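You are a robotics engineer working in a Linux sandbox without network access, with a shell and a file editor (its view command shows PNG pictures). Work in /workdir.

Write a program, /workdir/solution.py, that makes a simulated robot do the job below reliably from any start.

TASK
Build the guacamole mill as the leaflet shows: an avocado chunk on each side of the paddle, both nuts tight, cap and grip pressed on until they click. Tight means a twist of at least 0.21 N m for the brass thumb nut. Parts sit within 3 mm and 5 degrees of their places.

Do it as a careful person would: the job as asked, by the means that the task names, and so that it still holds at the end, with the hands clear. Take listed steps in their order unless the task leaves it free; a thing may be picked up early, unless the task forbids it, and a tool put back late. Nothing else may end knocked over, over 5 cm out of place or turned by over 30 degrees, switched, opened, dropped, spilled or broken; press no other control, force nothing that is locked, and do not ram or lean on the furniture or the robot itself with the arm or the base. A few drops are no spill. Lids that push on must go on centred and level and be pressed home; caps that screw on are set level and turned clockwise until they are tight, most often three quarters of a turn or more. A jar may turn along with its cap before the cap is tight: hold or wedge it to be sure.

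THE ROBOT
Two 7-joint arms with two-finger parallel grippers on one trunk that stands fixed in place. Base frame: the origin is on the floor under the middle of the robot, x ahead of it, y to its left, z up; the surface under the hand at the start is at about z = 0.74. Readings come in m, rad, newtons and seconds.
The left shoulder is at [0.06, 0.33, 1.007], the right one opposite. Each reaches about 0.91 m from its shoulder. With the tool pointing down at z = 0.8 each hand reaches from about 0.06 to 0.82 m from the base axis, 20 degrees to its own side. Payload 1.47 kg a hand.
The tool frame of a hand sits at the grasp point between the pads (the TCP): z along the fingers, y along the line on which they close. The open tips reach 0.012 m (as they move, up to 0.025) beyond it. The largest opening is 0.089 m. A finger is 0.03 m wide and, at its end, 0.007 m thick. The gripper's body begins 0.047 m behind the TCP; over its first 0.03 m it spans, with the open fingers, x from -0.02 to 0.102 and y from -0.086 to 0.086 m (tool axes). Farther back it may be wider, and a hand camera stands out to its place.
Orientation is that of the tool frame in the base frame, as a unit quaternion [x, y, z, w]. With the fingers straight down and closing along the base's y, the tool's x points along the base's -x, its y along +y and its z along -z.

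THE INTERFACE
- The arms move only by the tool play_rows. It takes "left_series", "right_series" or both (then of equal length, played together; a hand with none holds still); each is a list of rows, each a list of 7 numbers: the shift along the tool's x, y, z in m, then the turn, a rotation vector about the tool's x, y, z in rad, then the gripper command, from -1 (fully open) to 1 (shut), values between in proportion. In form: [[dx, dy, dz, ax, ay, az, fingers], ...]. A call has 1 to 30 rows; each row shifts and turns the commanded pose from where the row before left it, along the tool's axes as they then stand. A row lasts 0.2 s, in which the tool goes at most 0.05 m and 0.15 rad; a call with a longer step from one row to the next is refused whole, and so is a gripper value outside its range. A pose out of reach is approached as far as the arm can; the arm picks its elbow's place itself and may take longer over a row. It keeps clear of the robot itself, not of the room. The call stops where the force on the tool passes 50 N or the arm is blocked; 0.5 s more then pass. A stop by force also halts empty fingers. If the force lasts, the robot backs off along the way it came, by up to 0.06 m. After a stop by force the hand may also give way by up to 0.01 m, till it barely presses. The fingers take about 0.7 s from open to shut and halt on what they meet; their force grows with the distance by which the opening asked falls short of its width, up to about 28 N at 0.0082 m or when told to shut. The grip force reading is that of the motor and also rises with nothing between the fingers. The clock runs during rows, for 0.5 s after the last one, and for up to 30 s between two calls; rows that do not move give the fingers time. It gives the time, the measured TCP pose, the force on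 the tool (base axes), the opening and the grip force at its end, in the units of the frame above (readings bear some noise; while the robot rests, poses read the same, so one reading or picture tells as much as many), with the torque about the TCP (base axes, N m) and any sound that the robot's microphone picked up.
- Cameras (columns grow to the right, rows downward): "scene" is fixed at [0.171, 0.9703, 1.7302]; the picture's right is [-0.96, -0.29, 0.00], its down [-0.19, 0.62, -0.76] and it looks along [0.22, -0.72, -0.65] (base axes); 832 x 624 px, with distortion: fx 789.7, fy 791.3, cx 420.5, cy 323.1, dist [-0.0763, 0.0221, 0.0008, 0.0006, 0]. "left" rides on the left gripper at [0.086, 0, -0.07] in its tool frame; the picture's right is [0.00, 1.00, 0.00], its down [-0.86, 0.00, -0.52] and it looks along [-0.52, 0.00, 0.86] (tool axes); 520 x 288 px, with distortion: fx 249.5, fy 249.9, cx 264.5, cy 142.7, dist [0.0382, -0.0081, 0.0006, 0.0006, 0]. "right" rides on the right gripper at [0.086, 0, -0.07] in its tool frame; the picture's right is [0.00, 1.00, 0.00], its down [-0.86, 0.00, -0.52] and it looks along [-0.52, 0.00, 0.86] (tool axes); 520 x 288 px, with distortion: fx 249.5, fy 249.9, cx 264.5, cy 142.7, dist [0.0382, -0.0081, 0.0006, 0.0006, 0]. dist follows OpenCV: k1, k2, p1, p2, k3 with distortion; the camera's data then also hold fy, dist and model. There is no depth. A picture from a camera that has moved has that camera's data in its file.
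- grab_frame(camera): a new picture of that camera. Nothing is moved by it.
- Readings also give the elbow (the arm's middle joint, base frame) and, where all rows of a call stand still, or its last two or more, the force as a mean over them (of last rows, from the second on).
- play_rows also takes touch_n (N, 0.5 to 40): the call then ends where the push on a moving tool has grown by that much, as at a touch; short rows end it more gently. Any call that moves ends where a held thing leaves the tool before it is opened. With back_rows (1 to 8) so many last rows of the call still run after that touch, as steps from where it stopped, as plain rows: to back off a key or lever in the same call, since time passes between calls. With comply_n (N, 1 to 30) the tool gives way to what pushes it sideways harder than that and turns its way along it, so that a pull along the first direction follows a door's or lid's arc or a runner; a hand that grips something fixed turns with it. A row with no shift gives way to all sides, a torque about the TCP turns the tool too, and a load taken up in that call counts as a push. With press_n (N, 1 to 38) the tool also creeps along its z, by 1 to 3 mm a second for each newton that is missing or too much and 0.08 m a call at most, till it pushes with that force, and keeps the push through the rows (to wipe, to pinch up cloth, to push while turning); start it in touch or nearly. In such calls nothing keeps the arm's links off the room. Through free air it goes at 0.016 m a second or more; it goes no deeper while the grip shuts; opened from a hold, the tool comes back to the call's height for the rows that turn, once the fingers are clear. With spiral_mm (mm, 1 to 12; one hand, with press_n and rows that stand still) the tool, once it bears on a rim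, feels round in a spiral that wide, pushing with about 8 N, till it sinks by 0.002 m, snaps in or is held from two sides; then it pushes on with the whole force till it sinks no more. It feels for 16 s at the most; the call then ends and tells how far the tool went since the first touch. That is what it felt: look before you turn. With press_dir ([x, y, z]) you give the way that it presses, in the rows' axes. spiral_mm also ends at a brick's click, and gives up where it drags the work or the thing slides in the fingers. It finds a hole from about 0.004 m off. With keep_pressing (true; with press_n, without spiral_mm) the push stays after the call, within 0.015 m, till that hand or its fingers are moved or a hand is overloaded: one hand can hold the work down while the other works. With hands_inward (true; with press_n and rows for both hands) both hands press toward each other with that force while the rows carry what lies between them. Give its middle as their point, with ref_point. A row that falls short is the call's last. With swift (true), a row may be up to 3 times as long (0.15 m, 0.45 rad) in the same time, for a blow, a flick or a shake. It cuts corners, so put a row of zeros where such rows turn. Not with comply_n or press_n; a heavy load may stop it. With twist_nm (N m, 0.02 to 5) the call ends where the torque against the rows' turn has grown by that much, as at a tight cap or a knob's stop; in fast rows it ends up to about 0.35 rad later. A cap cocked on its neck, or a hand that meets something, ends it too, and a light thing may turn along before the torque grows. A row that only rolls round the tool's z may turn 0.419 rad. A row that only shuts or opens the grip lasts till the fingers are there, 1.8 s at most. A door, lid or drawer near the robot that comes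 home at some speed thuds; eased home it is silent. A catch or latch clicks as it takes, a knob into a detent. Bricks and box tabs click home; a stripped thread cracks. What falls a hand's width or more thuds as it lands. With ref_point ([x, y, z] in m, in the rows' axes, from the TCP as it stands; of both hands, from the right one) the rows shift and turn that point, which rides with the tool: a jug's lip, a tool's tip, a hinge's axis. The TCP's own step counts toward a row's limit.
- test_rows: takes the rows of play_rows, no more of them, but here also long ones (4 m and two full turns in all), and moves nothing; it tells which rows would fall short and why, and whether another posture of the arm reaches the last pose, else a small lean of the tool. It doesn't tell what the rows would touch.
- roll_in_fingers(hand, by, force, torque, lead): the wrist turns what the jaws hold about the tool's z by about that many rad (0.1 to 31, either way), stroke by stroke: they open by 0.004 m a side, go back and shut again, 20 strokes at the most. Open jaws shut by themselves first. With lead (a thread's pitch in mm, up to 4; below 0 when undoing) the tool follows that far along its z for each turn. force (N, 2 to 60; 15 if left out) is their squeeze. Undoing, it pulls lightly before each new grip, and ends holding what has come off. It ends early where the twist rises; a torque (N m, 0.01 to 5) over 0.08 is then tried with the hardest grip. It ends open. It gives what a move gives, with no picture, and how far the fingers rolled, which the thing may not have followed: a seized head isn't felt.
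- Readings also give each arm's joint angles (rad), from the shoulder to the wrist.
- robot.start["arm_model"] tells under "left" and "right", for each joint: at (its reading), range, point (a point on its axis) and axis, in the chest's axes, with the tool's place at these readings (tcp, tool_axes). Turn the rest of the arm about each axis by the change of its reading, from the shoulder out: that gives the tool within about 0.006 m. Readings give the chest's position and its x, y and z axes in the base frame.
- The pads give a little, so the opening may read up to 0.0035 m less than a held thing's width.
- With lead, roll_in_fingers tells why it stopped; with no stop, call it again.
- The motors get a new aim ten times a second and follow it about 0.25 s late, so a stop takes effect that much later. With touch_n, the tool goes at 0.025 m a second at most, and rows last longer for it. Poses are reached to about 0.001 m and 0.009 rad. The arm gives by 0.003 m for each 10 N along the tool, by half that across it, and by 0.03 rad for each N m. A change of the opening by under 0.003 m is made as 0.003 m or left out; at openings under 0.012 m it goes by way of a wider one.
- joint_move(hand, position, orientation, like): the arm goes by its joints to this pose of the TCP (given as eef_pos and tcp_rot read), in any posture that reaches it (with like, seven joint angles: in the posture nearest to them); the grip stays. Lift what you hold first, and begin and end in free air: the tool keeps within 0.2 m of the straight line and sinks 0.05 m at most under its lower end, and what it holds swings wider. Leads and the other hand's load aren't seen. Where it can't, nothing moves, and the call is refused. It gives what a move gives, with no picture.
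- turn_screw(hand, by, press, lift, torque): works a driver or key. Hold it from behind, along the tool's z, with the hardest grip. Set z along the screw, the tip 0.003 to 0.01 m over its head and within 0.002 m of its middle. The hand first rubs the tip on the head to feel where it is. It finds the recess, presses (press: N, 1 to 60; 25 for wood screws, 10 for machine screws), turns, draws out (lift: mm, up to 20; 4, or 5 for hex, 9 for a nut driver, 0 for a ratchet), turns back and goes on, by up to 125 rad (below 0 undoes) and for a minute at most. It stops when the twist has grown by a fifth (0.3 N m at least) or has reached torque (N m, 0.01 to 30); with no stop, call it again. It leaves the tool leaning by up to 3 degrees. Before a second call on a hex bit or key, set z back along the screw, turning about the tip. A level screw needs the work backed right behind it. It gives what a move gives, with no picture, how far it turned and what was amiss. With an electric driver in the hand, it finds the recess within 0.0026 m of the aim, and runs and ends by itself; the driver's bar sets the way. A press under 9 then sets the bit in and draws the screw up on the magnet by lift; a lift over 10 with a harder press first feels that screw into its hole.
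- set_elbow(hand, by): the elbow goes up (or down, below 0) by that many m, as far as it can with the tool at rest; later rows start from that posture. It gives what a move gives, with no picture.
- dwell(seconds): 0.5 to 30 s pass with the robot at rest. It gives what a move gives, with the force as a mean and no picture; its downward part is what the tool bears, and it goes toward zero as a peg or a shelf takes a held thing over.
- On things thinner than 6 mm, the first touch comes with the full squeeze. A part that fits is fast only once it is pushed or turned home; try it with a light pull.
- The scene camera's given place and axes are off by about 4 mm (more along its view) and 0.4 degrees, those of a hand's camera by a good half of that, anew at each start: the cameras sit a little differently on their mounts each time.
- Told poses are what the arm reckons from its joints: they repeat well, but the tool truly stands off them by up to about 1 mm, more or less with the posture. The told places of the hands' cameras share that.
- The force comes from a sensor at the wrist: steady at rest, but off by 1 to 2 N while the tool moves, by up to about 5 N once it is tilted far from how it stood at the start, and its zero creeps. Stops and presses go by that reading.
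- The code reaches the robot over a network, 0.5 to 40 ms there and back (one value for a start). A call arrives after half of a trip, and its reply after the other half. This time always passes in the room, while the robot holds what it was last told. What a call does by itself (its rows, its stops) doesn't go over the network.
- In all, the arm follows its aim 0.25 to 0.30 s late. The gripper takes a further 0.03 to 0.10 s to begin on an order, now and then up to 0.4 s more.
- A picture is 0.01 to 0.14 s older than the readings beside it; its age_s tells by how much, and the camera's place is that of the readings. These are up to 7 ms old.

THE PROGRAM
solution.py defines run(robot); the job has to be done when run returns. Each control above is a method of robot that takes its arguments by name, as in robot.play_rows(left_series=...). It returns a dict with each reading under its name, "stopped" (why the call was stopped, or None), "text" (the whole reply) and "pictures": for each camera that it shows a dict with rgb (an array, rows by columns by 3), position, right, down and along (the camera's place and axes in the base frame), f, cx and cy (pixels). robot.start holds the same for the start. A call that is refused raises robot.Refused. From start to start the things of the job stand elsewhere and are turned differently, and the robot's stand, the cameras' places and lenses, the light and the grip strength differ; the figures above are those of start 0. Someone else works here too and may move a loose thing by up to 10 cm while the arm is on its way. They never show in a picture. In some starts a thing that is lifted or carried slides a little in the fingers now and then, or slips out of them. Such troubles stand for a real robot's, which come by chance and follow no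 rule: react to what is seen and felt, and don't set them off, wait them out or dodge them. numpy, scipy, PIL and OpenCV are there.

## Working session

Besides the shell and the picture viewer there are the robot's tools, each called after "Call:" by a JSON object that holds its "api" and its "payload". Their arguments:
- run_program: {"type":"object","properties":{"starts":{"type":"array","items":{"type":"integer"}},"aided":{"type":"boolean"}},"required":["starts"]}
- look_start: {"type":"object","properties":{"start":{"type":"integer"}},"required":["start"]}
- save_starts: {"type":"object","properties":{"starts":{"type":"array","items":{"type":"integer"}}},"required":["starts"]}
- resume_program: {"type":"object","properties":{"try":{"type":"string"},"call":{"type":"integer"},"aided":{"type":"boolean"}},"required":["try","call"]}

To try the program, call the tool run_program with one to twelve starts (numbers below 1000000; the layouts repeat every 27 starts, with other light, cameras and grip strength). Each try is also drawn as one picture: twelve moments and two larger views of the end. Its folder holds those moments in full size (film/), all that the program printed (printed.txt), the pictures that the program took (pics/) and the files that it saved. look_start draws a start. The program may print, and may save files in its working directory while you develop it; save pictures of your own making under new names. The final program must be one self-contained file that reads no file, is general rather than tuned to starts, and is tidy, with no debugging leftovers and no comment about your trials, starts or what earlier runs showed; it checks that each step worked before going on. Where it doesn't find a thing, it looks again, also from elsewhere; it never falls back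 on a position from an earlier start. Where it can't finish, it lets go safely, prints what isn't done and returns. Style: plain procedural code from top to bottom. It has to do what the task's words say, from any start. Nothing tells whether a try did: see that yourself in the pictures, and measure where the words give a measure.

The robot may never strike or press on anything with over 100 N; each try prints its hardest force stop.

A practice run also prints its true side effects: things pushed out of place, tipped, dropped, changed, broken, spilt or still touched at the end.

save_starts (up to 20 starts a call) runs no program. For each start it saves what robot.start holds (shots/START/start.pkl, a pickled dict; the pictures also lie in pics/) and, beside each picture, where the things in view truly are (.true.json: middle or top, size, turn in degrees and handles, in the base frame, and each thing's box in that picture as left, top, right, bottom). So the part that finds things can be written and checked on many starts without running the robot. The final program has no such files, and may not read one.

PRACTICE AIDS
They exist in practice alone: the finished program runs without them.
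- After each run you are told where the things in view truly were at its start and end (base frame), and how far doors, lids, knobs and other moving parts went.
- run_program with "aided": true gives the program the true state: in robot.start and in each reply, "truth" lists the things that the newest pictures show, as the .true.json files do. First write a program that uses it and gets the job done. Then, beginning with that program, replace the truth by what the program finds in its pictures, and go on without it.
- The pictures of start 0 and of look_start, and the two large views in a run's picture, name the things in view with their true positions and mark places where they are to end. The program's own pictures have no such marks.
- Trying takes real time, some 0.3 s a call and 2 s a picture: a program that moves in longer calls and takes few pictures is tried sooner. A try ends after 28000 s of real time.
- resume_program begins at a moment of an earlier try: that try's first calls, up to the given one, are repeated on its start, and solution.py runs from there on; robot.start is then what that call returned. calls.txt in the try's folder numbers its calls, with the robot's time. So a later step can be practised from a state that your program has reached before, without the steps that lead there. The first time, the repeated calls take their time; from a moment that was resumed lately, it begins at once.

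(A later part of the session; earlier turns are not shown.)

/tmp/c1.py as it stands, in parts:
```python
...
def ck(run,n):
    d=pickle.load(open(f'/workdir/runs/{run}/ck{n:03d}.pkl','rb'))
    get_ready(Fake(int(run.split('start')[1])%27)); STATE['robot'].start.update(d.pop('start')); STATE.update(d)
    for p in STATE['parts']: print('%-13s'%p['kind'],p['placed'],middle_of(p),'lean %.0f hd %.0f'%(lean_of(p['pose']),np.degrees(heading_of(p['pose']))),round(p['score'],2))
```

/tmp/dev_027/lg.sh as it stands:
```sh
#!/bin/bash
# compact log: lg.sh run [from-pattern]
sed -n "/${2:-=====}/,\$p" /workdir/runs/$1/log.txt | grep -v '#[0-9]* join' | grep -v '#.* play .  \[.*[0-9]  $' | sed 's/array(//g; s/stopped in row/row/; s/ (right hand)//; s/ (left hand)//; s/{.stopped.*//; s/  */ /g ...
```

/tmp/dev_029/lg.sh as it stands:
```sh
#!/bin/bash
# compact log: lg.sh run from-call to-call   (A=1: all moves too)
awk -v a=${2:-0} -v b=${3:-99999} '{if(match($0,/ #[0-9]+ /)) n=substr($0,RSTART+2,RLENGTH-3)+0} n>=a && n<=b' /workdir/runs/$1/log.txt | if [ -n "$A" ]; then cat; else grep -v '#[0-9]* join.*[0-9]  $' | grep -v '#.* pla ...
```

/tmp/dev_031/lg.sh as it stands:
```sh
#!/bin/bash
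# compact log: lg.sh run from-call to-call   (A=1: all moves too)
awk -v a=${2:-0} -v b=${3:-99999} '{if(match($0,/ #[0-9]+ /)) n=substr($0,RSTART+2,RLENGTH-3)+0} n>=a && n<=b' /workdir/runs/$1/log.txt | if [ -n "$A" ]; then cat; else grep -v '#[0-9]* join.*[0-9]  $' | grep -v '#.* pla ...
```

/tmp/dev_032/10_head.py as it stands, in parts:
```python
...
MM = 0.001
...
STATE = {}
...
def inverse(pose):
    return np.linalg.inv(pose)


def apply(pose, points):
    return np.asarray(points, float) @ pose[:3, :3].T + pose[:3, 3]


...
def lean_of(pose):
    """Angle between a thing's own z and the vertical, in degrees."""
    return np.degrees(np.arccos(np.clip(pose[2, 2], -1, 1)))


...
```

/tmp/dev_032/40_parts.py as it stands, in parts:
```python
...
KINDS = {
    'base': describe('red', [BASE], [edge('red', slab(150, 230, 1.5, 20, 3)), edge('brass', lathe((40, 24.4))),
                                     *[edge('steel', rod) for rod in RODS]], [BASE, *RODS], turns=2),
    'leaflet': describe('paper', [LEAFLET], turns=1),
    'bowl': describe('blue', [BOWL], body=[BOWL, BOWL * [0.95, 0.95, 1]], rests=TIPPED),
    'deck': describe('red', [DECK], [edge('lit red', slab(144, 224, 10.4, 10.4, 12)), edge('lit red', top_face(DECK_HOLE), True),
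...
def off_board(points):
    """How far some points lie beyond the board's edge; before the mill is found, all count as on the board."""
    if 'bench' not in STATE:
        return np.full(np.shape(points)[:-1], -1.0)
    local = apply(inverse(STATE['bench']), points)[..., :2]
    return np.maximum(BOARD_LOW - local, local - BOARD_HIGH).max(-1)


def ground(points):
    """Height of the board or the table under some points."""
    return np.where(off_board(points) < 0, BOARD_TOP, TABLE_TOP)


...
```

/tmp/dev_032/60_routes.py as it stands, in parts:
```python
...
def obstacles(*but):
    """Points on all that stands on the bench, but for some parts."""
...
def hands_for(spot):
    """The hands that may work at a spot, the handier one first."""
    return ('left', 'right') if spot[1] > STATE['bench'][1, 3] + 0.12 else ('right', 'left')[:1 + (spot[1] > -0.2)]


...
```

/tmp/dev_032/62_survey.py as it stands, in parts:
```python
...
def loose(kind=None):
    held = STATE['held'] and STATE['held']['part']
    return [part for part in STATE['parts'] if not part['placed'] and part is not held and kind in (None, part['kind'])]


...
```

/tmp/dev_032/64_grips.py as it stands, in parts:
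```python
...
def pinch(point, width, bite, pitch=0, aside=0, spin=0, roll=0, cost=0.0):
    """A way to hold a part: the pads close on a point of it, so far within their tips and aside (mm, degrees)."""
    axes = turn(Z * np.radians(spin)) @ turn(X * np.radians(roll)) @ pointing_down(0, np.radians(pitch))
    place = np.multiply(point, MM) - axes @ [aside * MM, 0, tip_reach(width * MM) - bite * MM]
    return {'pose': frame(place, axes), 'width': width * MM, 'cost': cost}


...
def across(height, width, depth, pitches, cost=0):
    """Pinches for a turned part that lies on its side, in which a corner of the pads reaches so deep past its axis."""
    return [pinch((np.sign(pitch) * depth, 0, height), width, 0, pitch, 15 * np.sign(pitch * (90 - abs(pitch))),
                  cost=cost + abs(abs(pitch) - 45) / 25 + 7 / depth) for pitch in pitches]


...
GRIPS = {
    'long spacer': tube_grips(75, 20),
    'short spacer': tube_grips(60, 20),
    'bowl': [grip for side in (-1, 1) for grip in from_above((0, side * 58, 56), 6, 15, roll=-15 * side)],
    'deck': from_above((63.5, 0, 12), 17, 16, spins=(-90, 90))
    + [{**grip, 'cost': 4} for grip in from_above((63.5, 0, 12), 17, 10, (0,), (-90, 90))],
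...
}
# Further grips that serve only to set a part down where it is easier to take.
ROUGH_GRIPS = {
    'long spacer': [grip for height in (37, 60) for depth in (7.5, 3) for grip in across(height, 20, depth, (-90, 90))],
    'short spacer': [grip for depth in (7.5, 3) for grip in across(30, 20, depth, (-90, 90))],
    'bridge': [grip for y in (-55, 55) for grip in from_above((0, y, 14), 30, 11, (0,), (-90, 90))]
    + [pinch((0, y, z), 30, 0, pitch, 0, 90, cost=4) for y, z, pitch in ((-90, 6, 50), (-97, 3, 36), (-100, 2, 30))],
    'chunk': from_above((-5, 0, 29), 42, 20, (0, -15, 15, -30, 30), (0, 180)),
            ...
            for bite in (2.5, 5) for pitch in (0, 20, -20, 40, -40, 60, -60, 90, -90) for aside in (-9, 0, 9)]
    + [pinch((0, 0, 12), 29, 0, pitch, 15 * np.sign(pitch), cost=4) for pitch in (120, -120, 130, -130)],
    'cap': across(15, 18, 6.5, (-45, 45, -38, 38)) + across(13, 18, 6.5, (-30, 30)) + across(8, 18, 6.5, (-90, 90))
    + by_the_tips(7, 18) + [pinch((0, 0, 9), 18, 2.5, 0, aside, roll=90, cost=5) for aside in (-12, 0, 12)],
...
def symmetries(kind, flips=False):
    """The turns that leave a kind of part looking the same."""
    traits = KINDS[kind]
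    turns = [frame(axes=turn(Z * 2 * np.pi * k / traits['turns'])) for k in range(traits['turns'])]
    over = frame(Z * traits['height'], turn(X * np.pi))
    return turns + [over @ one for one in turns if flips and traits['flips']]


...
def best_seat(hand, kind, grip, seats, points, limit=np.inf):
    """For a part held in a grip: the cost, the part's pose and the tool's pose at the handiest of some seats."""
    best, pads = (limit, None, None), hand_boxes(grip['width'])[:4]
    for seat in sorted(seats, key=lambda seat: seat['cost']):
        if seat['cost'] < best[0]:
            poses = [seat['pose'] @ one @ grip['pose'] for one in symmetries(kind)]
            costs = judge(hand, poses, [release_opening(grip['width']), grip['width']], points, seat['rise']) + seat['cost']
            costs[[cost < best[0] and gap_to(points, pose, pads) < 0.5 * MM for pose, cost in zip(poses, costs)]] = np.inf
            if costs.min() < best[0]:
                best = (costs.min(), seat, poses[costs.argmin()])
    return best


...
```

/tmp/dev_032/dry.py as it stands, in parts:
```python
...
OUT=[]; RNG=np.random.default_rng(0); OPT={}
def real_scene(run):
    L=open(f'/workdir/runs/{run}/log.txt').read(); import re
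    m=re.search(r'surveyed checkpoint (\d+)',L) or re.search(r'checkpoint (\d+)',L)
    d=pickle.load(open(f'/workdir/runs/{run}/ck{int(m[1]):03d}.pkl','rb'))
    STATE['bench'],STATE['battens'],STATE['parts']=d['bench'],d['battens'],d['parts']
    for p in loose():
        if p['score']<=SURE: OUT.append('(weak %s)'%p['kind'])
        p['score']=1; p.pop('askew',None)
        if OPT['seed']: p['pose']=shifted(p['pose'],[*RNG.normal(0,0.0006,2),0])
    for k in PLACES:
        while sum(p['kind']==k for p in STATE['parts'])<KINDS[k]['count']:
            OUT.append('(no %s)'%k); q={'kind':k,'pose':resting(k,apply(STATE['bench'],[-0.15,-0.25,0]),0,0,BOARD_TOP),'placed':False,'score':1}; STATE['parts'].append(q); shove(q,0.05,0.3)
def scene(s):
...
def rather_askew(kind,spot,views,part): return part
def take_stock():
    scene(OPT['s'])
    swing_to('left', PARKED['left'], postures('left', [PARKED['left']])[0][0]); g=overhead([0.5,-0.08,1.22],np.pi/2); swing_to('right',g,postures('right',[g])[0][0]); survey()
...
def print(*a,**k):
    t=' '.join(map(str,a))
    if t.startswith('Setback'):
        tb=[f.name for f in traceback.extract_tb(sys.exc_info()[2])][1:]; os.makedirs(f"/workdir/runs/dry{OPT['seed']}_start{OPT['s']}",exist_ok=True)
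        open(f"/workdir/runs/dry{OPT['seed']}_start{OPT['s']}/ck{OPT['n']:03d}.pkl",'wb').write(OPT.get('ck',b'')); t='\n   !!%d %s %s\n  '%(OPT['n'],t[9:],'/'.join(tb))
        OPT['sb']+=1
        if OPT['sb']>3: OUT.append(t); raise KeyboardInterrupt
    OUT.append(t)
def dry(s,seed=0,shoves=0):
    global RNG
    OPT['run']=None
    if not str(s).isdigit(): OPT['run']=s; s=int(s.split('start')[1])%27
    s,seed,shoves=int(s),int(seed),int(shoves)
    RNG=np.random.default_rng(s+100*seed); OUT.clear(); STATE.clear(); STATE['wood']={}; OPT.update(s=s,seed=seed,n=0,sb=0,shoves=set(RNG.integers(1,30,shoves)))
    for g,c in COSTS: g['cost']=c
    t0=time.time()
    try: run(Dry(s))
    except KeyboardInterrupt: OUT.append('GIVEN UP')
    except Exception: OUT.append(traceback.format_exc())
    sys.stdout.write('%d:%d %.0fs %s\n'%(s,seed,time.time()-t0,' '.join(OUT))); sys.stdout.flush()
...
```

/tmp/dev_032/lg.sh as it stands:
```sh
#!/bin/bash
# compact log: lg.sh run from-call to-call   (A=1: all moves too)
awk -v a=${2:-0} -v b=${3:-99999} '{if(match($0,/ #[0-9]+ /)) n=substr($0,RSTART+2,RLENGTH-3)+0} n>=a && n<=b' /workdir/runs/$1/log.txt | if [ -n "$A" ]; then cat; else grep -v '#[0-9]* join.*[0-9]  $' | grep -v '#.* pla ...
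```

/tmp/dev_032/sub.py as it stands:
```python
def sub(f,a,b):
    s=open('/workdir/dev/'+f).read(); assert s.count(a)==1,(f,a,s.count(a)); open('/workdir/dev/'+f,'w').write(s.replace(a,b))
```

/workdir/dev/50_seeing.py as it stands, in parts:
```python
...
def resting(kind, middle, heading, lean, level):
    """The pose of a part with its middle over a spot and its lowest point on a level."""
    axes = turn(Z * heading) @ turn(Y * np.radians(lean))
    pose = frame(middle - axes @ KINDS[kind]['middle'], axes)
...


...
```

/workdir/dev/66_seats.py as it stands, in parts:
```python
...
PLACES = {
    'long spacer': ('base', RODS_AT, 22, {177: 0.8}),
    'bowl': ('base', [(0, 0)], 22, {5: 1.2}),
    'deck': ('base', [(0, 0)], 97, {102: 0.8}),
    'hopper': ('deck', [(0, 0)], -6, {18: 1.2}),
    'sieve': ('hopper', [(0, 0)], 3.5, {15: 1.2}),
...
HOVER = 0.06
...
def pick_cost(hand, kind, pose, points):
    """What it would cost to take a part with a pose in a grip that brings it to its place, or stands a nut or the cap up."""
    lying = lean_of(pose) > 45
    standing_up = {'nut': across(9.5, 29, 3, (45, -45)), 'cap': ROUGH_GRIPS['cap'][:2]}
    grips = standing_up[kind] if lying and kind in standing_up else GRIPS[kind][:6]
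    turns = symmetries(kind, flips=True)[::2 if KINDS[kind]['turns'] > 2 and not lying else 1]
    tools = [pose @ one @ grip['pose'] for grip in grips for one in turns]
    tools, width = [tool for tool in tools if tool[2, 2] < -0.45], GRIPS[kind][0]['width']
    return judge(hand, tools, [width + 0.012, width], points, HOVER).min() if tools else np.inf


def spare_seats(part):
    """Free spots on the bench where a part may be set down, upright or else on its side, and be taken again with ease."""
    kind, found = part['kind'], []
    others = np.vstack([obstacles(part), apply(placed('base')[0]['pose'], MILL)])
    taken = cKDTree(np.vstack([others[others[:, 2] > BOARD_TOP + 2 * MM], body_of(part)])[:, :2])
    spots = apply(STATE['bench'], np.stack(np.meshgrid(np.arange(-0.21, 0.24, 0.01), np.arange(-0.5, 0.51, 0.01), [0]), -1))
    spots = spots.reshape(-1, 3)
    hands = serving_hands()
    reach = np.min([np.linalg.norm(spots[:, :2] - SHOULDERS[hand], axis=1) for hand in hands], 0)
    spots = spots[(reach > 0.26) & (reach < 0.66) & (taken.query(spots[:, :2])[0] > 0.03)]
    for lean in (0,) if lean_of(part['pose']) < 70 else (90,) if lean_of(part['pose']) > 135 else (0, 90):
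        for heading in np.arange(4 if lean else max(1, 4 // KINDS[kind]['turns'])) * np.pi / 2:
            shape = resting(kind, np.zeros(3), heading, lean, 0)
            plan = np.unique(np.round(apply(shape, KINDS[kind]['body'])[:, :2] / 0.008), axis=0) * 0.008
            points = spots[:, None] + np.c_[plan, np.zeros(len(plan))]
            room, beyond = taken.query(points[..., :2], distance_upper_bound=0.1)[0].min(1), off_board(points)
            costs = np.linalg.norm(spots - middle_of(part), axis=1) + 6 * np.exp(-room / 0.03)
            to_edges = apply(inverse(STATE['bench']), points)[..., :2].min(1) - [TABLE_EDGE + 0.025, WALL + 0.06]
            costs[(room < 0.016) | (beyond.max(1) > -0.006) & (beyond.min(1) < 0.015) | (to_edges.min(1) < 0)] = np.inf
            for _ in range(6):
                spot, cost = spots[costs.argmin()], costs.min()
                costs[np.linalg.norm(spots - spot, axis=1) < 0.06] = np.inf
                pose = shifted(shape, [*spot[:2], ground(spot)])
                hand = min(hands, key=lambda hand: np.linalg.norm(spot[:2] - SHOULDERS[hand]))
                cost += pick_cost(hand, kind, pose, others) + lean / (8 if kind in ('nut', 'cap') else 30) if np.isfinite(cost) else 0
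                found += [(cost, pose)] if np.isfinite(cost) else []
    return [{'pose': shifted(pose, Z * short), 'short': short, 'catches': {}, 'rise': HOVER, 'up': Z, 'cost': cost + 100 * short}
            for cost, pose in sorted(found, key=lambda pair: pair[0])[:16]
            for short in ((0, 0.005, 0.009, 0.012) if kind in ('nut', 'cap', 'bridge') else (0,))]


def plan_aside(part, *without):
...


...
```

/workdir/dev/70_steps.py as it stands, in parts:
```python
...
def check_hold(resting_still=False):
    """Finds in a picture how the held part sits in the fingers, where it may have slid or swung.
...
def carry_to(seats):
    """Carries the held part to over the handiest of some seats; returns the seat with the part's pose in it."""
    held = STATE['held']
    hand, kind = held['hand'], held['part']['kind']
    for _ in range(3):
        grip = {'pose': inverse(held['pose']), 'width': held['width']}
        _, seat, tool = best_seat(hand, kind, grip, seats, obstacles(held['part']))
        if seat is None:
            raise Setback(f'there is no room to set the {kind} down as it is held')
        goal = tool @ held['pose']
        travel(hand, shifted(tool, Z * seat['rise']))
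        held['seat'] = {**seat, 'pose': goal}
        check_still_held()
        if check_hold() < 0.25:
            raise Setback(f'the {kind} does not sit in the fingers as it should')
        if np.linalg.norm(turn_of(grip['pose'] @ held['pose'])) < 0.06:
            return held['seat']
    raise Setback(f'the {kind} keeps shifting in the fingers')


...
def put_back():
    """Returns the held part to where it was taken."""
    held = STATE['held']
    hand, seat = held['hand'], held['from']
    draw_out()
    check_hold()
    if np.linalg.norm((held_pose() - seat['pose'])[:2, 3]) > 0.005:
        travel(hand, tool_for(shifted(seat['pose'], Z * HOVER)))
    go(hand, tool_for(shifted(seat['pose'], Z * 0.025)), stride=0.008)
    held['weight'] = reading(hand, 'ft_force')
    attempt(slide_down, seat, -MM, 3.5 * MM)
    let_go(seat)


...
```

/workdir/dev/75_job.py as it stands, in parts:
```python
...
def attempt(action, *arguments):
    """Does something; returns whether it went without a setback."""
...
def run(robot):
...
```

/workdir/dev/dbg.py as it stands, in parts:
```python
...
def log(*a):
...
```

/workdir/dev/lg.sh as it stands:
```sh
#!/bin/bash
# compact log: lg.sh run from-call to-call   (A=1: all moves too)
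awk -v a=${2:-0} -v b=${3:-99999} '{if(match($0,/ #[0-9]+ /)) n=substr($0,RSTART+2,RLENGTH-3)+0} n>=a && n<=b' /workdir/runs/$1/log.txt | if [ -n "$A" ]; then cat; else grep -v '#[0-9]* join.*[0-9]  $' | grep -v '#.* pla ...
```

```bash
cd /workdir; cat > /tmp/e3.py <<'E'
exec(open('/workdir/dev/sub.py').read())
sub('64_grips.py', """# Further grips that serve only""", """# The grips by which a nut or the cap with some lean is turned a quarter toward upright.
TURNING_UP = {
    ('nut', 90): across(9.5, 29, 3, (45, -45)),
    ('nut', 180): [pinch((0, 0, 12), 29, 0, pitch, 15 * np.sign(pitch), cost=4) for pitch in (120, -120, 130, -130)],
    ('cap', 90): across(15, 18, 6.5, (-45, 45)),
}
# Further grips that serve only""")
sub('64_grips.py', """    + [pinch((0, 0, 12), 29, 0, pitch, 15 * np.sign(pitch), cost=4) for pitch in (120, -120, 130, -130)],
    'cap': across(15, 18, 6.5, (-45, 45, -38, 38))""", """    + TURNING_UP['nut', 180] + [pinch((0, 0, 11.5), 29, 0, 180, cost=4)],
    'cap': across(15, 18, 6.5, (-45, 45, -38, 38))""")
sub('66_seats.py', """    lying = lean_of(pose) > 45
    standing_up = {'nut': across(9.5, 29, 3, (45, -45)), 'cap': ROUGH_GRIPS['cap'][:2]}
    grips = standing_up[kind] if lying and kind in standing_up else GRIPS[kind][:6]
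    turns = symmetries(kind, flips=True)[::2 if KINDS[kind]['turns'] > 2 and not lying else 1]
""", """    lean = 90 * round(lean_of(pose) / 90)
    grips = TURNING_UP.get((kind, lean), GRIPS[kind][:6])
    turns = symmetries(kind, flips=True)[::2 if KINDS[kind]['turns'] > 2 and lean != 90 else 1]
""")
sub('66_seats.py', """    for lean in (0,) if lean_of(part['pose']) < 70 else (90,) if lean_of(part['pose']) > 135 else (0, 90):
        for heading in np.arange(4 if lean else max(1, 4 // KINDS[kind]['turns'])) * np.pi / 2:""",
"""    for lean in (0,) if lean_of(part['pose']) < 70 else (90, 180) if lean_of(part['pose']) > 135 else (0, 90):
        for heading in np.arange(4 if lean == 90 else max(1, 4 // KINDS[kind]['turns'])) * np.pi / 2:""")
sub('66_seats.py', "for cost, pose in sorted(found, key=lambda pair: pair[0])[:16]", "for cost, pose in sorted(found, key=lambda pair: pair[0])[:20]")
sub('66_seats.py', '''"""Free spots on the bench where a part may be set down, upright or else on its side, and be taken again with ease."""''',
'''"""Free spots on the bench where a part may be set down, as near to upright as it can, and be taken again with ease."""''')
sub('70_steps.py', "if check_hold() < 0.25:", "if check_hold() < 0.2:")
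sub('70_steps.py', "attempt(slide_down, seat, -MM, 3.5 * MM)", "attempt(slide_down, seat, -MM, 5 * MM)")
E
python3 /tmp/e3.py; cat /tmp/d2.py /tmp/c1.py; grep -n "def resting" -A12 dev/50_seeing.py
```

```text
exec(open('/tmp/d1.py').read().split("if __name__")[0])
import io,contextlib
def ckq(r,n):
    with contextlib.redirect_stdout(io.StringIO()): ck(r,n)
exec(open('/workdir/dev/z.py').read())
def ck(run,n):
    d=pickle.load(open(f'/workdir/runs/{run}/ck{n:03d}.pkl','rb'))
    get_ready(Fake(int(run.split('start')[1])%27)); STATE['robot'].start.update(d.pop('start')); STATE.update(d)
    for p in STATE['parts']: print('%-13s'%p['kind'],p['placed'],middle_of(p),'lean %.0f hd %.0f'%(lean_of(p['pose']),np.degrees(heading_of(p['pose']))),round(p['score'],2))
221:def resting(kind, middle, heading, lean, level):
222-    """The pose of a part with its middle over a spot and its lowest point on a level."""
223-    axes = turn(Z * heading) @ turn(Y * np.radians(lean))
224-    pose = frame(middle - axes @ KINDS[kind]['middle'], axes)
225-    return shifted(pose, Z * (level - apply(pose, KINDS[kind]['body'])[:, 2].min()))
226-
227-
228-def is_tipped(pose):
229-    return 4 < lean_of(pose) < 80
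230-
231-
232-def can_rest(kind, pose, slack=5 * MM):
233-    """Whether a part could stay so: on the board, on the table, or tipped over the board's edge."""
```

```bash
cd /workdir; python3 - <<'E'
s=open('dev/dry.py').read()
s=s.replace("""    L=open(f'/workdir/runs/{run}/log.txt').read(); import re
""","""    run,*at_ck=run.split('@')
    L=open(f'/workdir/runs/{run}/log.txt').read(); import re
""").replace("ck{int(m[1]):03d}.pkl','rb'))","ck{int((at_ck or m.groups())[0]):03d}.pkl','rb'))")
s=s.replace("s=int(s.split('start')[1])%27","s=int(s.split('start')[1].split('@')[0])%27")
s=s.replace("""    for k in PLACES:
        while sum(p['kind']==k for p in STATE['parts'])<""","""    if len(at_ck)>1:
        p=loose(at_ck[1])[0]; tree=cKDTree(obstacles(p)[:,:2])
        while 1:
            c=apply(STATE['bench'],[RNG.uniform(-.22,.2),RNG.uniform(-.48,.2),0])
            if tree.query(c[:2])[0]>0.02 and abs(off_board(c))>0.016 and np.abs(apply(inverse(STATE['bench']),c)[:2]/[.09,.13]).max()>1: break
        p['pose']=resting(p['kind'],c,RNG.uniform(0,7),int(at_ck[2]),float(ground(c))); OUT.append('[at %s]'%apply(inverse(STATE['bench']),c).round(2)[:2])
    for k in PLACES:
        while sum(p['kind']==k for p in STATE['parts'])<""",1)
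s=s.replace("def take_stock():\n    scene(OPT['s'])","def take_stock():\n    scene(OPT['s'])")
open('dev/dry.py','w').write(s)
E
(OMP_NUM_THREADS=1 timeout 550 python3 dev/dry.py 032_start302@652 032_start302@652@nut@180:{1,2,3,4} > /tmp/a0.txt 2>&1 & OMP_NUM_THREADS=1 timeout 550 python3 dev/dry.py 032_start302@652@nut@180:{5,6,7,8,9} > /tmp/a1.txt 2>&1; wait); cat /tmp/a0.txt /tmp/a1.txt
```

```text
5:0 268s >nut:r28.0 >nut:r19.7@12 >nut:r7.6@12 nut:r2.1 cra:r1.6 >gri:r7.3 gri:l0.7 >cap:r17.3 >cap:l5.4 
   !!12 no clear route for the left hand. advance/put_in/set_aside/carry_to/travel
   >cap:l6.9 
   !!13 no clear route for the left hand. advance/put_in/set_aside/carry_to/travel
   >cap:l9.4 
   !!14 no clear route for the left hand. advance/put_in/set_aside/carry_to/travel
   >cap:r9.5@12 cap:r3.9 The mill is built.
5:1 261s [at [ 0.04 -0.29]] >nut:r18.5@5 >nut:r6.9@9 nut:r2.1 cra:r1.6 >gri:r7.3 gri:l0.7 >cap:r17.3 >cap:l5.4 
   !!11 no clear route for the left hand. advance/put_in/set_aside/carry_to/travel
   >cap:l6.9 
   !!12 no clear route for the left hand. advance/put_in/set_aside/carry_to/travel
   >cap:l9.4 
   !!13 no clear route for the left hand. advance/put_in/set_aside/carry_to/travel
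   >cap:r9.5@12 cap:r3.9 The mill is built.
5:5 276s [at [ 0.02 -0.32]] >nut:r20.6@9 >nut:r14.4 >nut:r8.7@9 nut:r3.1 cra:r1.6 >gri:r7.3 gri:l0.7 >cap:r17.3 >cap:l5.4 
   !!12 no clear route for the left hand. advance/put_in/set_aside/carry_to/travel
   >cap:l6.9 
   !!13 no clear route for the left hand. advance/put_in/set_aside/carry_to/travel
   >cap:l9.4 
   !!14 no clear route for the left hand. advance/put_in/set_aside/carry_to/travel
   >cap:r9.5@12 cap:r3.9 The mill is built.
```

```bash
cd /workdir; cat /tmp/d1.py | head -40; cat > /tmp/b.py <<'E'
exec(open('/tmp/d2.py').read())
ck('dry0_start5',12)
part=loose('cap')[0]
import time; t=time.time()
plan=plan_aside(part); print(time.time()-t)
print([(tuple(s['pose'][:2,3].round(2).tolist()),round(lean_of(s['pose'])),round(float(s['cost']),1)) for s in plan['seats'] if not s['short']])
g=plan['grip']; h=plan['hand']; pick=plan['stand']@g['pose']
c,seat,tool=best_seat(h,'cap',g,plan['seats'],obstacles(part))
print(h,plan['cost'],c,seat['pose'][:3,3],seat['short'])
why(h,[pick,tool],[0.026,0.018],obstacles(part),HOVER)
print(pick.round(2),tool.round(2))
E
python3 /tmp/b.py
```

```text
exec(open('/tmp/c1.py').read())
import re,time
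INV={v:k for k,v in NAMES.items()}
def drops():
    out=[]
    for d in sorted(glob.glob('runs/030_*')):
        cur=None
        for l in open(d+'/log.txt'):
            m=re.search(r'DROP (.*?) \[(.*?)\]',l)
            if m: cur={'run':d[5:],'kind':m[1],'at':np.array(m[2].split(),float),'search':[],'after':[],'res':None}; out.append(cur); key='search'
            elif cur and cur['res'] is None:
                m=re.search(r'#(\d+) look',l)
                if m: cur[key].append(int(m[1]))
                m=re.search(r'fallen .* checkpoint (\d+)',l)
                if m: cur['ck']=int(m[1]); key='after'
                if 'RECOVERED' in l: cur['res']='OK'
                if 'SETBACK' in l: cur['res']=l.split('SETBACK')[1].strip()[:30]
    return out
def truth_of(D):
    T=[]
    for n in D['search']+D['after'][:2]:
        for t in pickle.load(open(f"runs/{D['run']}/v{n:03d}.pkl",'rb'))['truth'] or []:
            if t['name']==INV[D['kind']]: T.append(t)
    T=[t for t in T if np.linalg.norm(np.array(t['centre'][:2])-D['at'][:2])<0.14]
    return min(T,key=lambda t:np.linalg.norm(np.array(t['centre'][:2])-D['at'][:2]),default=None)
def best_crop(D,c,r=0.06,S=200):
    best=None
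    for n in D['search']+D['after'][:2]:
        v=at(D['run'],n)
        if visible(v,np.array([c]))[0]:
            d=np.linalg.norm(v['eye'][:3,3]-c)/max(unit(v['eye'][:3,3]-c)[2],.1)**2
            if best is None or d<best[0]: best=(d,v,n)
    if not best: return np.zeros((S,S,3),np.uint8)
    _,v,n=best; p=project(v,np.array([c]))[0]; k=r/np.linalg.norm(v['eye'][:3,3]-c)*250
    M=np.array([[S/2/k,0,S/2-p[0]*S/2/k],[0,S/2/k,S/2-p[1]*S/2/k]]); im=cv2.warpAffine(show(v,1,' '),M,(S,S),flags=cv2.INTER_CUBIC)
    cv2.putText(im,f"{D['run'][-3:]} {D['kind'][:6]} {n}",(3,14),0,0.45,(0,255,255),1); return im
if __name__=='__main__':
    ims=[]
    for i,D in enumerate(drops()):
        if D['res']!='OK':
base          True [ 0.4648 -0.0482  0.7635] lean 0 hd -0 0.99
leaflet       True [ 0.6796 -0.0256  0.8712] lean 0 hd 6 1.0
long spacer   True [0.465  0.0433 0.812 ] lean 0 hd 45 0.68
long spacer   True [ 0.4641 -0.1401  0.812 ] lean 0 hd 30 0.73
bowl          True [ 0.4666 -0.0482  0.8025] lean 0 hd 75 0.98
deck          True [ 0.4648 -0.0489  0.8555] lean 0 hd 180 1.0
hopper        True [ 0.465  -0.0486  0.9089] lean 0 hd -60 0.78
sieve         True [ 0.4652 -0.0488  0.8479] lean 0 hd -45 0.11
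paddle        True [ 0.4662 -0.0478  0.8641] lean 0 hd -0 1.0
chunk         True [ 0.4342 -0.0484  0.8644] lean 0 hd 180 0.49
chunk         True [ 0.4943 -0.0475  0.8644] lean 0 hd 2 0.43
short spacer  True [0.4659 0.0411 0.8915] lean 0 hd 45 0.42
short spacer  True [ 0.4649 -0.1412  0.8915] lean 0 hd 30 0.77
bridge        True [ 0.466  -0.0484  0.9278] lean 0 hd -0 1.0
nut           True [0.4659 0.0426 0.9418] lean 0 hd 90 1.0
grip          True [ 0.466  -0.1121  0.9798] lean 5 hd -0 1.0
nut           True [ 0.4656 -0.1405  0.9418] lean 0 hd 90 1.0
cap           False [0.3172 0.2695 0.7608] lean 90 hd 90 1.0
crank         True [ 0.4661 -0.0792  0.9591] lean 5 hd -0 1.0
7.282190561294556
[((0.66, 0.3), 0, 0.3), ((0.65, 0.37), 0, 0.3), ((0.32, 0.16), 0, 0.4), ((0.31, -0.24), 0, 0.5), ((0.37, -0.27), 0, 0.5), ((0.26, 0.16), 0, 0.9), ((0.66, 0.29), 90, 12.4), ((0.32, 0.17), 90, 12.7), ((0.31, -0.25), 90, 12.8), ((0.37, -0.26), 90, 12.8), ((0.31, 0.16), 90, 14.6), ((0.25, 0.16), 90, 14.7), ((0.36, -0.27), 90, 14.8), ((0.3, -0.24), 90, 14.9), ((0.26, 0.17), 90, 16.5)]
left 5.3764167902381566 1.5633299618601777 [ 0.3671 -0.2705  0.761 ] 0.009
   hd   90 tilt 45 True True [-0.33 -0.01  0.    2.8   0.97  0.95  0.41] dq 0.25 arm 0.052 head 0.0023 gap 0.0157 box 14
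   hd  -60 tilt 45 True True [ 1.14  0.71  0.    2.06  0.17 -0.42 -0.08] dq 0.16 arm 0.032 head 0.0028 gap 0.0198 box 9
[[ 0.    1.   -0.    0.32]
 [ 0.71 -0.   -0.71  0.28]
 [-0.71  0.   -0.71  0.78]
 [ 0.    0.    0.    1.  ]] [[ 0.35 -0.87  0.35  0.36]
 [-0.61 -0.5  -0.61 -0.25]
 [ 0.71  0.   -0.71  0.78]
 [ 0.    0.    0.    1.  ]]
```

```bash
cd /workdir; python3 - <<'E'
exec(open('/workdir/dev/sub.py').read())
sub('64_grips.py', "        if seat['cost'] < best[0]:\n", "        if seat['cost'] < best[0] and ('place' in seat or hand in hands_for(seat['pose'][:3, 3])):\n")
E
grep -n "SETBACK" runs/032_start{289,290,292,295,293}/log.txt | cut -c1-170
(OMP_NUM_THREADS=1 timeout 550 python3 dev/dry.py 032_start302@652 > /tmp/a0.txt 2>&1 &) ; grep -n "off chunk" runs/032_*/log.txt | cut -c1-100
```

```text
runs/032_start289/log.txt:599: 712.6 SETBACK there is no way to take hold of the chunk again 
runs/032_start289/log.txt:613: 720.4 SETBACK there is no way to take hold of the chunk again 
runs/032_start290/log.txt:543: 640.3 SETBACK there is no way to take hold of the chunk again 
runs/032_start290/log.txt:556: 647.6 SETBACK there is no way to take hold of the chunk again 
runs/032_start290/log.txt:653: 749.9 SETBACK the right hand was short of its goal 
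runs/032_start290/log.txt:908: 995.1 SETBACK the right hand was stopped in row 4 (right hand): the held thing left the tool; the commanded pose is now the measured one 
runs/032_start292/log.txt:866:1119.3 SETBACK the fingers did not close on the nut as they should 
runs/032_start292/log.txt:1059:1466.8 SETBACK the right hand was short of its goal 
runs/032_start292/log.txt:1132:1575.0 SETBACK the right hand was short of its goal 
runs/032_start292/log.txt:1205:1683.0 SETBACK the right hand was short of its goal 
runs/032_start295/log.txt:237: 278.6 SETBACK there is no way to move the cap aside 
runs/032_start293/log.txt:407: 504.0 SETBACK the fingers did not close on the sieve as they should 
runs/032_start293/log.txt:1306:1720.8 SETBACK there is no way to move the cap aside 
runs/032_start293/log.txt:1490:1960.5 SETBACK no cap is to be seen 
runs/032_start293/log.txt:1569:2062.7 SETBACK there is no way to move the cap aside 
runs/032_start293/log.txt:1663:2201.5 SETBACK there is no way to move the cap aside 
runs/032_start293/log.txt:1754:2336.5 SETBACK there is no way to move the cap aside 
runs/032_start293/log.txt:1891:2512.8 SETBACK there is no way to move the cap aside 
runs/032_start293/log.txt:2042:2723.6 SETBACK there is no way to move the cap aside 
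runs/032_start289/log.txt:536: 642.3 off chunk 0.0023 0.2
runs/032_start289/log.txt:598: 712.6 off chunk 0.0042 0.7
runs/032_start289/log.txt:612: 720.4 off chunk 0.0043 0.6
runs/032_start289/log.txt:626: 728.6 off chunk 0.0043 0.5
runs/032_start290/log.txt:542: 640.3 off chunk 0.0047 1.3
runs/032_start290/log.txt:555: 647.6 off chunk 0.0047 0.8
runs/032_start290/log.txt:568: 654.9 off chunk 0.0045 0.5
runs/032_start290/log.txt:624: 720.8 off chunk 0.0005 3.4
runs/032_start291/log.txt:532: 650.2 off chunk 0.0005 0.9
runs/032_start291/log.txt:588: 720.9 off chunk 0.0003 0.5
runs/032_start292/log.txt:544: 669.9 off chunk 0.0025 1.3
runs/032_start292/log.txt:600: 736.1 off chunk 0.0006 0.6
runs/032_start293/log.txt:597: 721.8 off chunk 0.0011 3.0
runs/032_start293/log.txt:662: 801.3 off chunk 0.0018 0.1
runs/032_start294/log.txt:548: 657.1 off chunk 0.0036 0.7
runs/032_start294/log.txt:604: 718.5 off chunk 0.0008 3.2
runs/032_start295/log.txt:564: 674.8 off chunk 0.0017 0.4
runs/032_start295/log.txt:621: 735.5 off chunk 0.0021 0.6
runs/032_start300/log.txt:570: 670.7 off chunk 0.0013 0.2
runs/032_start300/log.txt:626: 736.9 off chunk 0.0014 0.5
runs/032_start302/log.txt:596: 730.7 off chunk 0.0019 2.1
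runs/032_start302/log.txt:721: 891.6 off chunk 0.0017 2.2
runs/032_start305/log.txt:754: 950.5 off chunk 0.0016 0.7
runs/032_start312/log.txt:613: 754.0 off chunk 0.0008 3.1
runs/032_start312/log.txt:669: 825.1 off chunk 0.0016 2.5
runs/032_start314/log.txt:533: 632.0 off chunk 0.002 0.1
runs/032_start314/log.txt:592: 701.4 off chunk 0.0019 0.2
```

```bash
cd /workdir; cat /tmp/fin.py; python3 /tmp/fin.py 032; python3 /tmp/fin.py 031; W=170 dev/lg.sh 032_start290 300 375 | tail -75
```

```text
import pickle,glob,sys,re,numpy as np
def w(a,p=180): return (a+p/2)%p-p/2
for run in sorted(glob.glob('/workdir/runs/'+sys.argv[1]+'*')):
    last={}
    for f in sorted(glob.glob(run+'/v*.pkl'),key=lambda f:int(f.split('/v')[-1][:-4]))[-60:]:
        by={}
        for t in pickle.load(open(f,'rb'))['truth'] or []: by.setdefault(t['name'],[]).append(t)
        for k,v in by.items():
            if len(v)>=len(last.get(k,[])): last[k]=v
    if 'mill base' not in last or 'mashing paddle' not in last: continue
    b=last['mill base'][0]; c=np.array(b['centre']); y=np.radians(b['yaw']+90); R=np.array([[np.cos(y),np.sin(y)],[-np.sin(y),np.cos(y)]])
    def loc(t): return (R@(np.array(t['centre'])-c)[:2]*1000).round().astype(int)
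    o=run[-12:]
    for k in ('little blue bowl','mashing paddle','peeled avocado chunk','black crank'):
        for t in last.get(k,[]): o+=' | %s %s y%d t%d'%(k.split()[-1][:5],loc(t),w(t['yaw']-b['yaw']) if 'bowl' not in k else 0,t['tilt'])
    L=open(run+'/log.txt').read()
    print(o)
032_start289 | bowl [-1  0] y0 t0 | paddl [ 0 -1] y0 t1 | chunk [-28  -2] y0 t0 | chunk [30 -2] y-1 t0 | crank [  0 -33] y0 t2
032_start290 | bowl [-1  2] y0 t0 | paddl [1 1] y-2 t2 | chunk [31  3] y0 t0 | chunk [-27   2] y2 t0 | crank [  1 -33] y0 t4
032_start291 | bowl [0 2] y0 t0 | paddl [0 0] y0 t0 | chunk [27  0] y0 t0 | chunk [-26   0] y0 t0 | crank [  1 -32] y0 t2
032_start292 | bowl [-1  1] y0 t0 | paddl [1 0] y1 t1 | chunk [29  2] y2 t0 | chunk [-27   0] y1 t0 | crank [  1 -33] y0 t3
032_start293 | bowl [0 1] y0 t0 | paddl [0 0] y2 t2 | chunk [28  1] y10 t0 | chunk [-26   8] y2 t0 | crank [ -1 -32] y2 t5
032_start294 | bowl [1 0] y0 t0 | paddl [ 0 -1] y1 t0 | chunk [-29  -1] y1 t0 | chunk [28  0] y1 t0 | crank [  1 -32] y2 t2
032_start295 | bowl [2 0] y0 t0 | paddl [ 0 -1] y0 t1 | chunk [-28  -3] y1 t0 | chunk [29 -1] y1 t0 | crank [ -1 -32] y0 t2
032_start300 | bowl [2 1] y0 t0 | paddl [ 0 -1] y1 t1 | chunk [28  0] y1 t0 | chunk [-27  -2] y1 t0 | crank [  0 -33] y1 t3
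032_start302 | bowl [2 0] y0 t0 | paddl [1 1] y0 t0 | chunk [-28   1] y0 t0 | chunk [28  2] y1 t0 | crank [-185   68] y0 t0
032_start305 | bowl [2 0] y0 t0 | paddl [ 1 -2] y1 t0 | chunk [27 -2] y-1 t0 | chunk [-158 -188] y-8 t6 | crank [-185   73] y-1 t0
032_start312 | bowl [2 0] y0 t0 | paddl [1 0] y2 t1 | chunk [-30  -2] y10 t0 | chunk [26 -3] y-5 t0 | crank [-136   13] y86 t0
032_start314 | bowl [-1  1] y0 t0 | paddl [ 2 -1] y1 t1 | chunk [30 -1] y1 t0 | chunk [-26  -2] y0 t0 | crank [  2 -32] y1 t2
031_start271 | bowl [-1  0] y0 t0 | paddl [-2 -1] y-2 t1 | chunk [27  1] y7 t0 | chunk [-34   8] y-15 t0 | crank [ -2 -34] y-2 t4
031_start272 | bowl [ 0 -1] y0 t0 | paddl [ 1 -2] y1 t0 | chunk [-26  -3] y1 t0 | chunk [30 -1] y-1 t0 | crank [  2 -34] y1 t2
031_start274 | bowl [-2  0] y0 t0 | paddl [ 0 -1] y1 t0 | chunk [-28  -2] y0 t0 | chunk [29  0] y1 t0 | crank [  1 -33] y2 t2
031_start276 | bowl [-2  1] y0 t0 | paddl [ 1 -1] y-1 t1 | chunk [-27  -2] y0 t0 | chunk [30 -1] y0 t0 | crank [  1 -34] y0 t3
031_start277 | bowl [ 2 -1] y0 t0 | paddl [ 1 -2] y1 t0 | chunk [-27  -2] y1 t0 | chunk [28 -1] y0 t0 | crank [  1 -34] y1 t2
031_start278 | bowl [2 0] y0 t0 | paddl [ 1 -1] y0 t0 | chunk [-28   0] y1 t0 | chunk [30  1] y0 t0 | crank [  1 -33] y0 t2
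031_start279 | bowl [2 0] y0 t0 | paddl [ 0 -2] y-1 t1 | chunk [28 -1] y0 t0 | chunk [-29  -2] y1 t0 | crank [  0 -33] y-1 t2
031_start280 | bowl [-2  1] y0 t0 | paddl [-1  0] y5 t2 | chunk [-28   3] y0 t0 | chunk [28  2] y1 t0 | crank [ -1 -33] y1 t4
031_start283 | bowl [-1  1] y0 t0 | paddl [1 0] y1 t0 | chunk [30  0] y1 t0 | chunk [-27   0] y1 t0 | crank [  2 -32] y1 t2
031_start285 | bowl [2 1] y0 t0 | paddl [ 1 -1] y-1 t1 | chunk [30  1] y3 t0 | chunk [-28   0] y5 t0 | crank [  1 -34] y0 t3
031_start286 | bowl [ 2 -1] y0 t0 | paddl [ 1 -1] y1 t1 | chunk [30  0] y0 t0 | chunk [-26  -3] y1 t0 | crank [  2 -34] y2 t3
031_start287 | bowl [-1  1] y0 t0 | paddl [ 0 -1] y0 t2 | chunk [-29   1] y1 t0 | chunk [29 -1] y0 t0 | crank [  1 -34] y0 t4
 575.4 #300 play r {'touch_n': 8} [ 0.3909 -0.317 0.8626] F [-0.2, 0.2, 0.0] T [-0.03, -0.04, -0.03] w 0.018 0.1 
 575.4 close look chunk [(0.89, [ 0.3523, -0.2985, 0.7665]), 0), (0.79, [ 0.422 , -0.3004, 0.7665]), 0)]
 575.4 way round chunk [ 0.422 -0.3004 0.7665] 0 [0.0002 0.0001 1. ] 2 None
 575.4 plan right 5.73 0.064 tool lean 13
 575.4 route True 2
 590.3 #304 play r {'touch_n': 8} [ 0.4181 -0.3006 0.899 ] F [0.0, 0.0, -0.2] T [0.0, -0.01, 0.0] w 0.018 0.0 
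 592.8 #305 play r {'touch_n': 8} [ 0.4178 -0.3 0.8482] F [-0.4, 0.2, -0.8] T [-0.01, -0.03, 0.01] w 0.018 0.2 
 593.9 hover chunk 0.84 [ 0.0003 0.0007 -0.0001] 0
 596.7 #309 play r {'touch_n': 4} [ 0.4187 -0.2996 0.8079] F [-0.2, 0.1, -0.3] T [-0.01, -0.03, 0.01] w 0.0636 0.0 
 598.6 #310 play r {'touch_n': 4} [ 0.418 -0.2998 0.7878] F [-0.1, 0.0, -0.2] T [0.0, -0.01, 0.0] w 0.0636 0.1 
 601.4 in hand 0.24 [0.0001 0.0003 0.0005] [ 0.2 -0.1 -0.1] [0.14]
 604.0 route True 2
 615.5 #319 play r {'touch_n': 8} [ 0.5404 -0.0966 0.9434] F [0.1, 0.3, -0.5] T [-0.04, -0.01, 0.01] w 0.0408 2.3 
 615.5 in hand 0.65 [ 0.0018 -0.0003 -0.001 ] [-0.1 -6.2 0.3] [0.42 0.34 0.09 0.06 0.44]
 615.5 route True 2
 624.1 #323 play r {'touch_n': 8} [ 0.5406 -0.0973 0.9451] F [0.0, 0.1, -0.4] T [-0.02, -0.01, -0.01] w 0.0408 2.3 
 624.1 in hand 0.61 [0. 0. 0.] [ 0.1 -0.1 0. ] [ 0.53 0.44 -0.02 -0.03 0.45]
 626.2 #325 play r {'touch_n': 8} [ 0.5404 -0.0975 0.916 ] F [0.0, 0.1, -0.6] T [-0.02, -0.01, 0.01] w 0.0408 2.6 
 627.1 line [-0.0001 0.0005 0.0087] [-0.2719 -0.2144 -0.2938]
 627.9 line [-0.0001 -0.0002 0.0075] [0.2422 0.0127 0.2299]
 628.8 line [-0.0002 0.0004 0.0048] [-0.1465 0.2413 -0.1905]
 630.1 #329 play r {'touch_n': 2.5} [ 0.5412 -0.0972 0.903 ] F [-0.1, 0.0, -0.4] T [0.01, -0.02, 0.0] w 0.0408 2.6 
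 630.1 height -0.0003 [0.0002 0.0002] False
 633.2 ===== chunk checkpoint 332
 633.2 route True 2
 640.3 #335 play r {'touch_n': 8} [ 0.4787 -0.0979 0.9851] F [0.0, 0.0, 0.1] T [-0.01, -0.01, 0.0] w 0.0456 0.1 
 640.3 measure deck 0.9 [ 0.5157 -0.0987 0.8495] [-0. -0.0005 0.0001] -179.7
 640.3 measure paddle 0.89 [ 0.5164 -0.0977 0.8505] [-0.0001 -0.0001 -0. ] 0.3
 640.3 measure chunk 0.42 [ 0.5487 -0.0975 0.8505] [0.0045 0.0003 0. ] -1.1
 640.3 off chunk 0.0047 1.3
 640.3 SETBACK there is no way to take hold of the chunk again 
 640.3 ===== chunk checkpoint 338
 640.3 route True 2
 647.6 #341 play r {'touch_n': 8} [ 0.4785 -0.0984 0.9858] F [-0.1, -0.1, 0.1] T [0.01, -0.03, 0.01] w 0.0456 0.0 
 647.6 measure deck 0.9 [ 0.5158 -0.0986 0.8496] [0.0001 0.0001 0.0001] -179.7
 647.6 measure paddle 0.88 [ 0.5164 -0.0974 0.8506] [-0.0002 0.0001 -0. ] 0.3
 647.6 measure chunk 0.4 [ 0.5487 -0.0973 0.8506] [-0.0001 0.0001 -0. ] -0.5
 647.6 off chunk 0.0047 0.8
 647.6 SETBACK there is no way to take hold of the chunk again 
 647.6 ===== chunk checkpoint 344
 647.6 route True 2
 654.9 #347 play r {'touch_n': 8} [ 0.4784 -0.0985 0.9851] F [-0.1, 0.0, 0.2] T [0.01, 0.0, 0.0] w 0.0456 0.1 
 654.9 measure deck 0.9 [ 0.5158 -0.0983 0.8497] [-0. 0.0002 0.0001] -179.8
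 654.9 measure paddle 0.87 [ 0.5161 -0.0972 0.8507] [-0.0002 -0. -0. ] 0.4
 654.9 measure chunk 0.4 [ 0.5484 -0.097 0.8507] [-0.0003 0.0001 -0. ] -0.0
 654.9 off chunk 0.0045 0.5
 654.9 ===== chunk checkpoint 348
 654.9 route True 2
 661.9 close look chunk [(0.75, [ 0.3524, -0.3004, 0.7665]), 0)]
 661.9 way round chunk [ 0.3524 -0.3004 0.7665] 0 [0.0004 0.0003 1. ] 1 None
 661.9 plan right 6.26 0.064 tool lean 13
 661.9 route True 2
 676.3 #355 play r {'touch_n': 8} [ 0.3488 -0.3006 0.8988] F [0.0, 0.2, -0.3] T [-0.03, -0.01, 0.01] w 0.0456 0.1 
 678.8 #356 play r {'touch_n': 8} [ 0.3481 -0.3009 0.8483] F [-0.1, 0.2, -0.4] T [-0.02, -0.02, 0.01] w 0.0456 0.0 
 679.9 hover chunk 0.84 [ 0.0002 0.0009 -0.0001] 0
 682.8 #360 play r {'touch_n': 4} [ 0.3481 -0.2999 0.8086] F [0.1, 0.2, -0.3] T [-0.03, 0.0, 0.01] w 0.0636 0.1 
 684.7 #361 play r {'touch_n': 4} [ 0.3475 -0.2997 0.7885] F [0.1, 0.1, -0.2] T [-0.02, 0.0, 0.0] w 0.0636 0.1 
 687.4 in hand 0.52 [-0.0001 0.0007 0.0001] [ 0.4 -0.1 -0.2] [0.31]
 690.1 route True 2
 701.7 #370 play r {'touch_n': 8} [ 0.493 -0.0989 0.9453] F [-0.1, 0.1, -0.5] T [-0.02, -0.03, 0.0] w 0.0408 3.0 
 701.7 in hand 0.8 [-0.0001 -0. 0.0002] [0.1 0.1 0.2] [ 0.52 0.44 0.02 -0.01 0.45]
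 704.2 #372 play r {'touch_n': 8} [ 0.493 -0.0993 0.9081] F [-0.3, 0.0, -0.3] T [0.0, -0.05, -0.02] w 0.0408 2.3 
 705.2 line [-0.0007 0.0001 0.0094] [-0.0829 -0.0111 -0.1221]
 706.1 line [ 0.0009 -0.0005 0.0069] [-0.0213 -0.0092 0.3465]
 707.0 line [-0.0007 0.0003 0.0051] [-0.0829 -0.0111 -0.1221]
```

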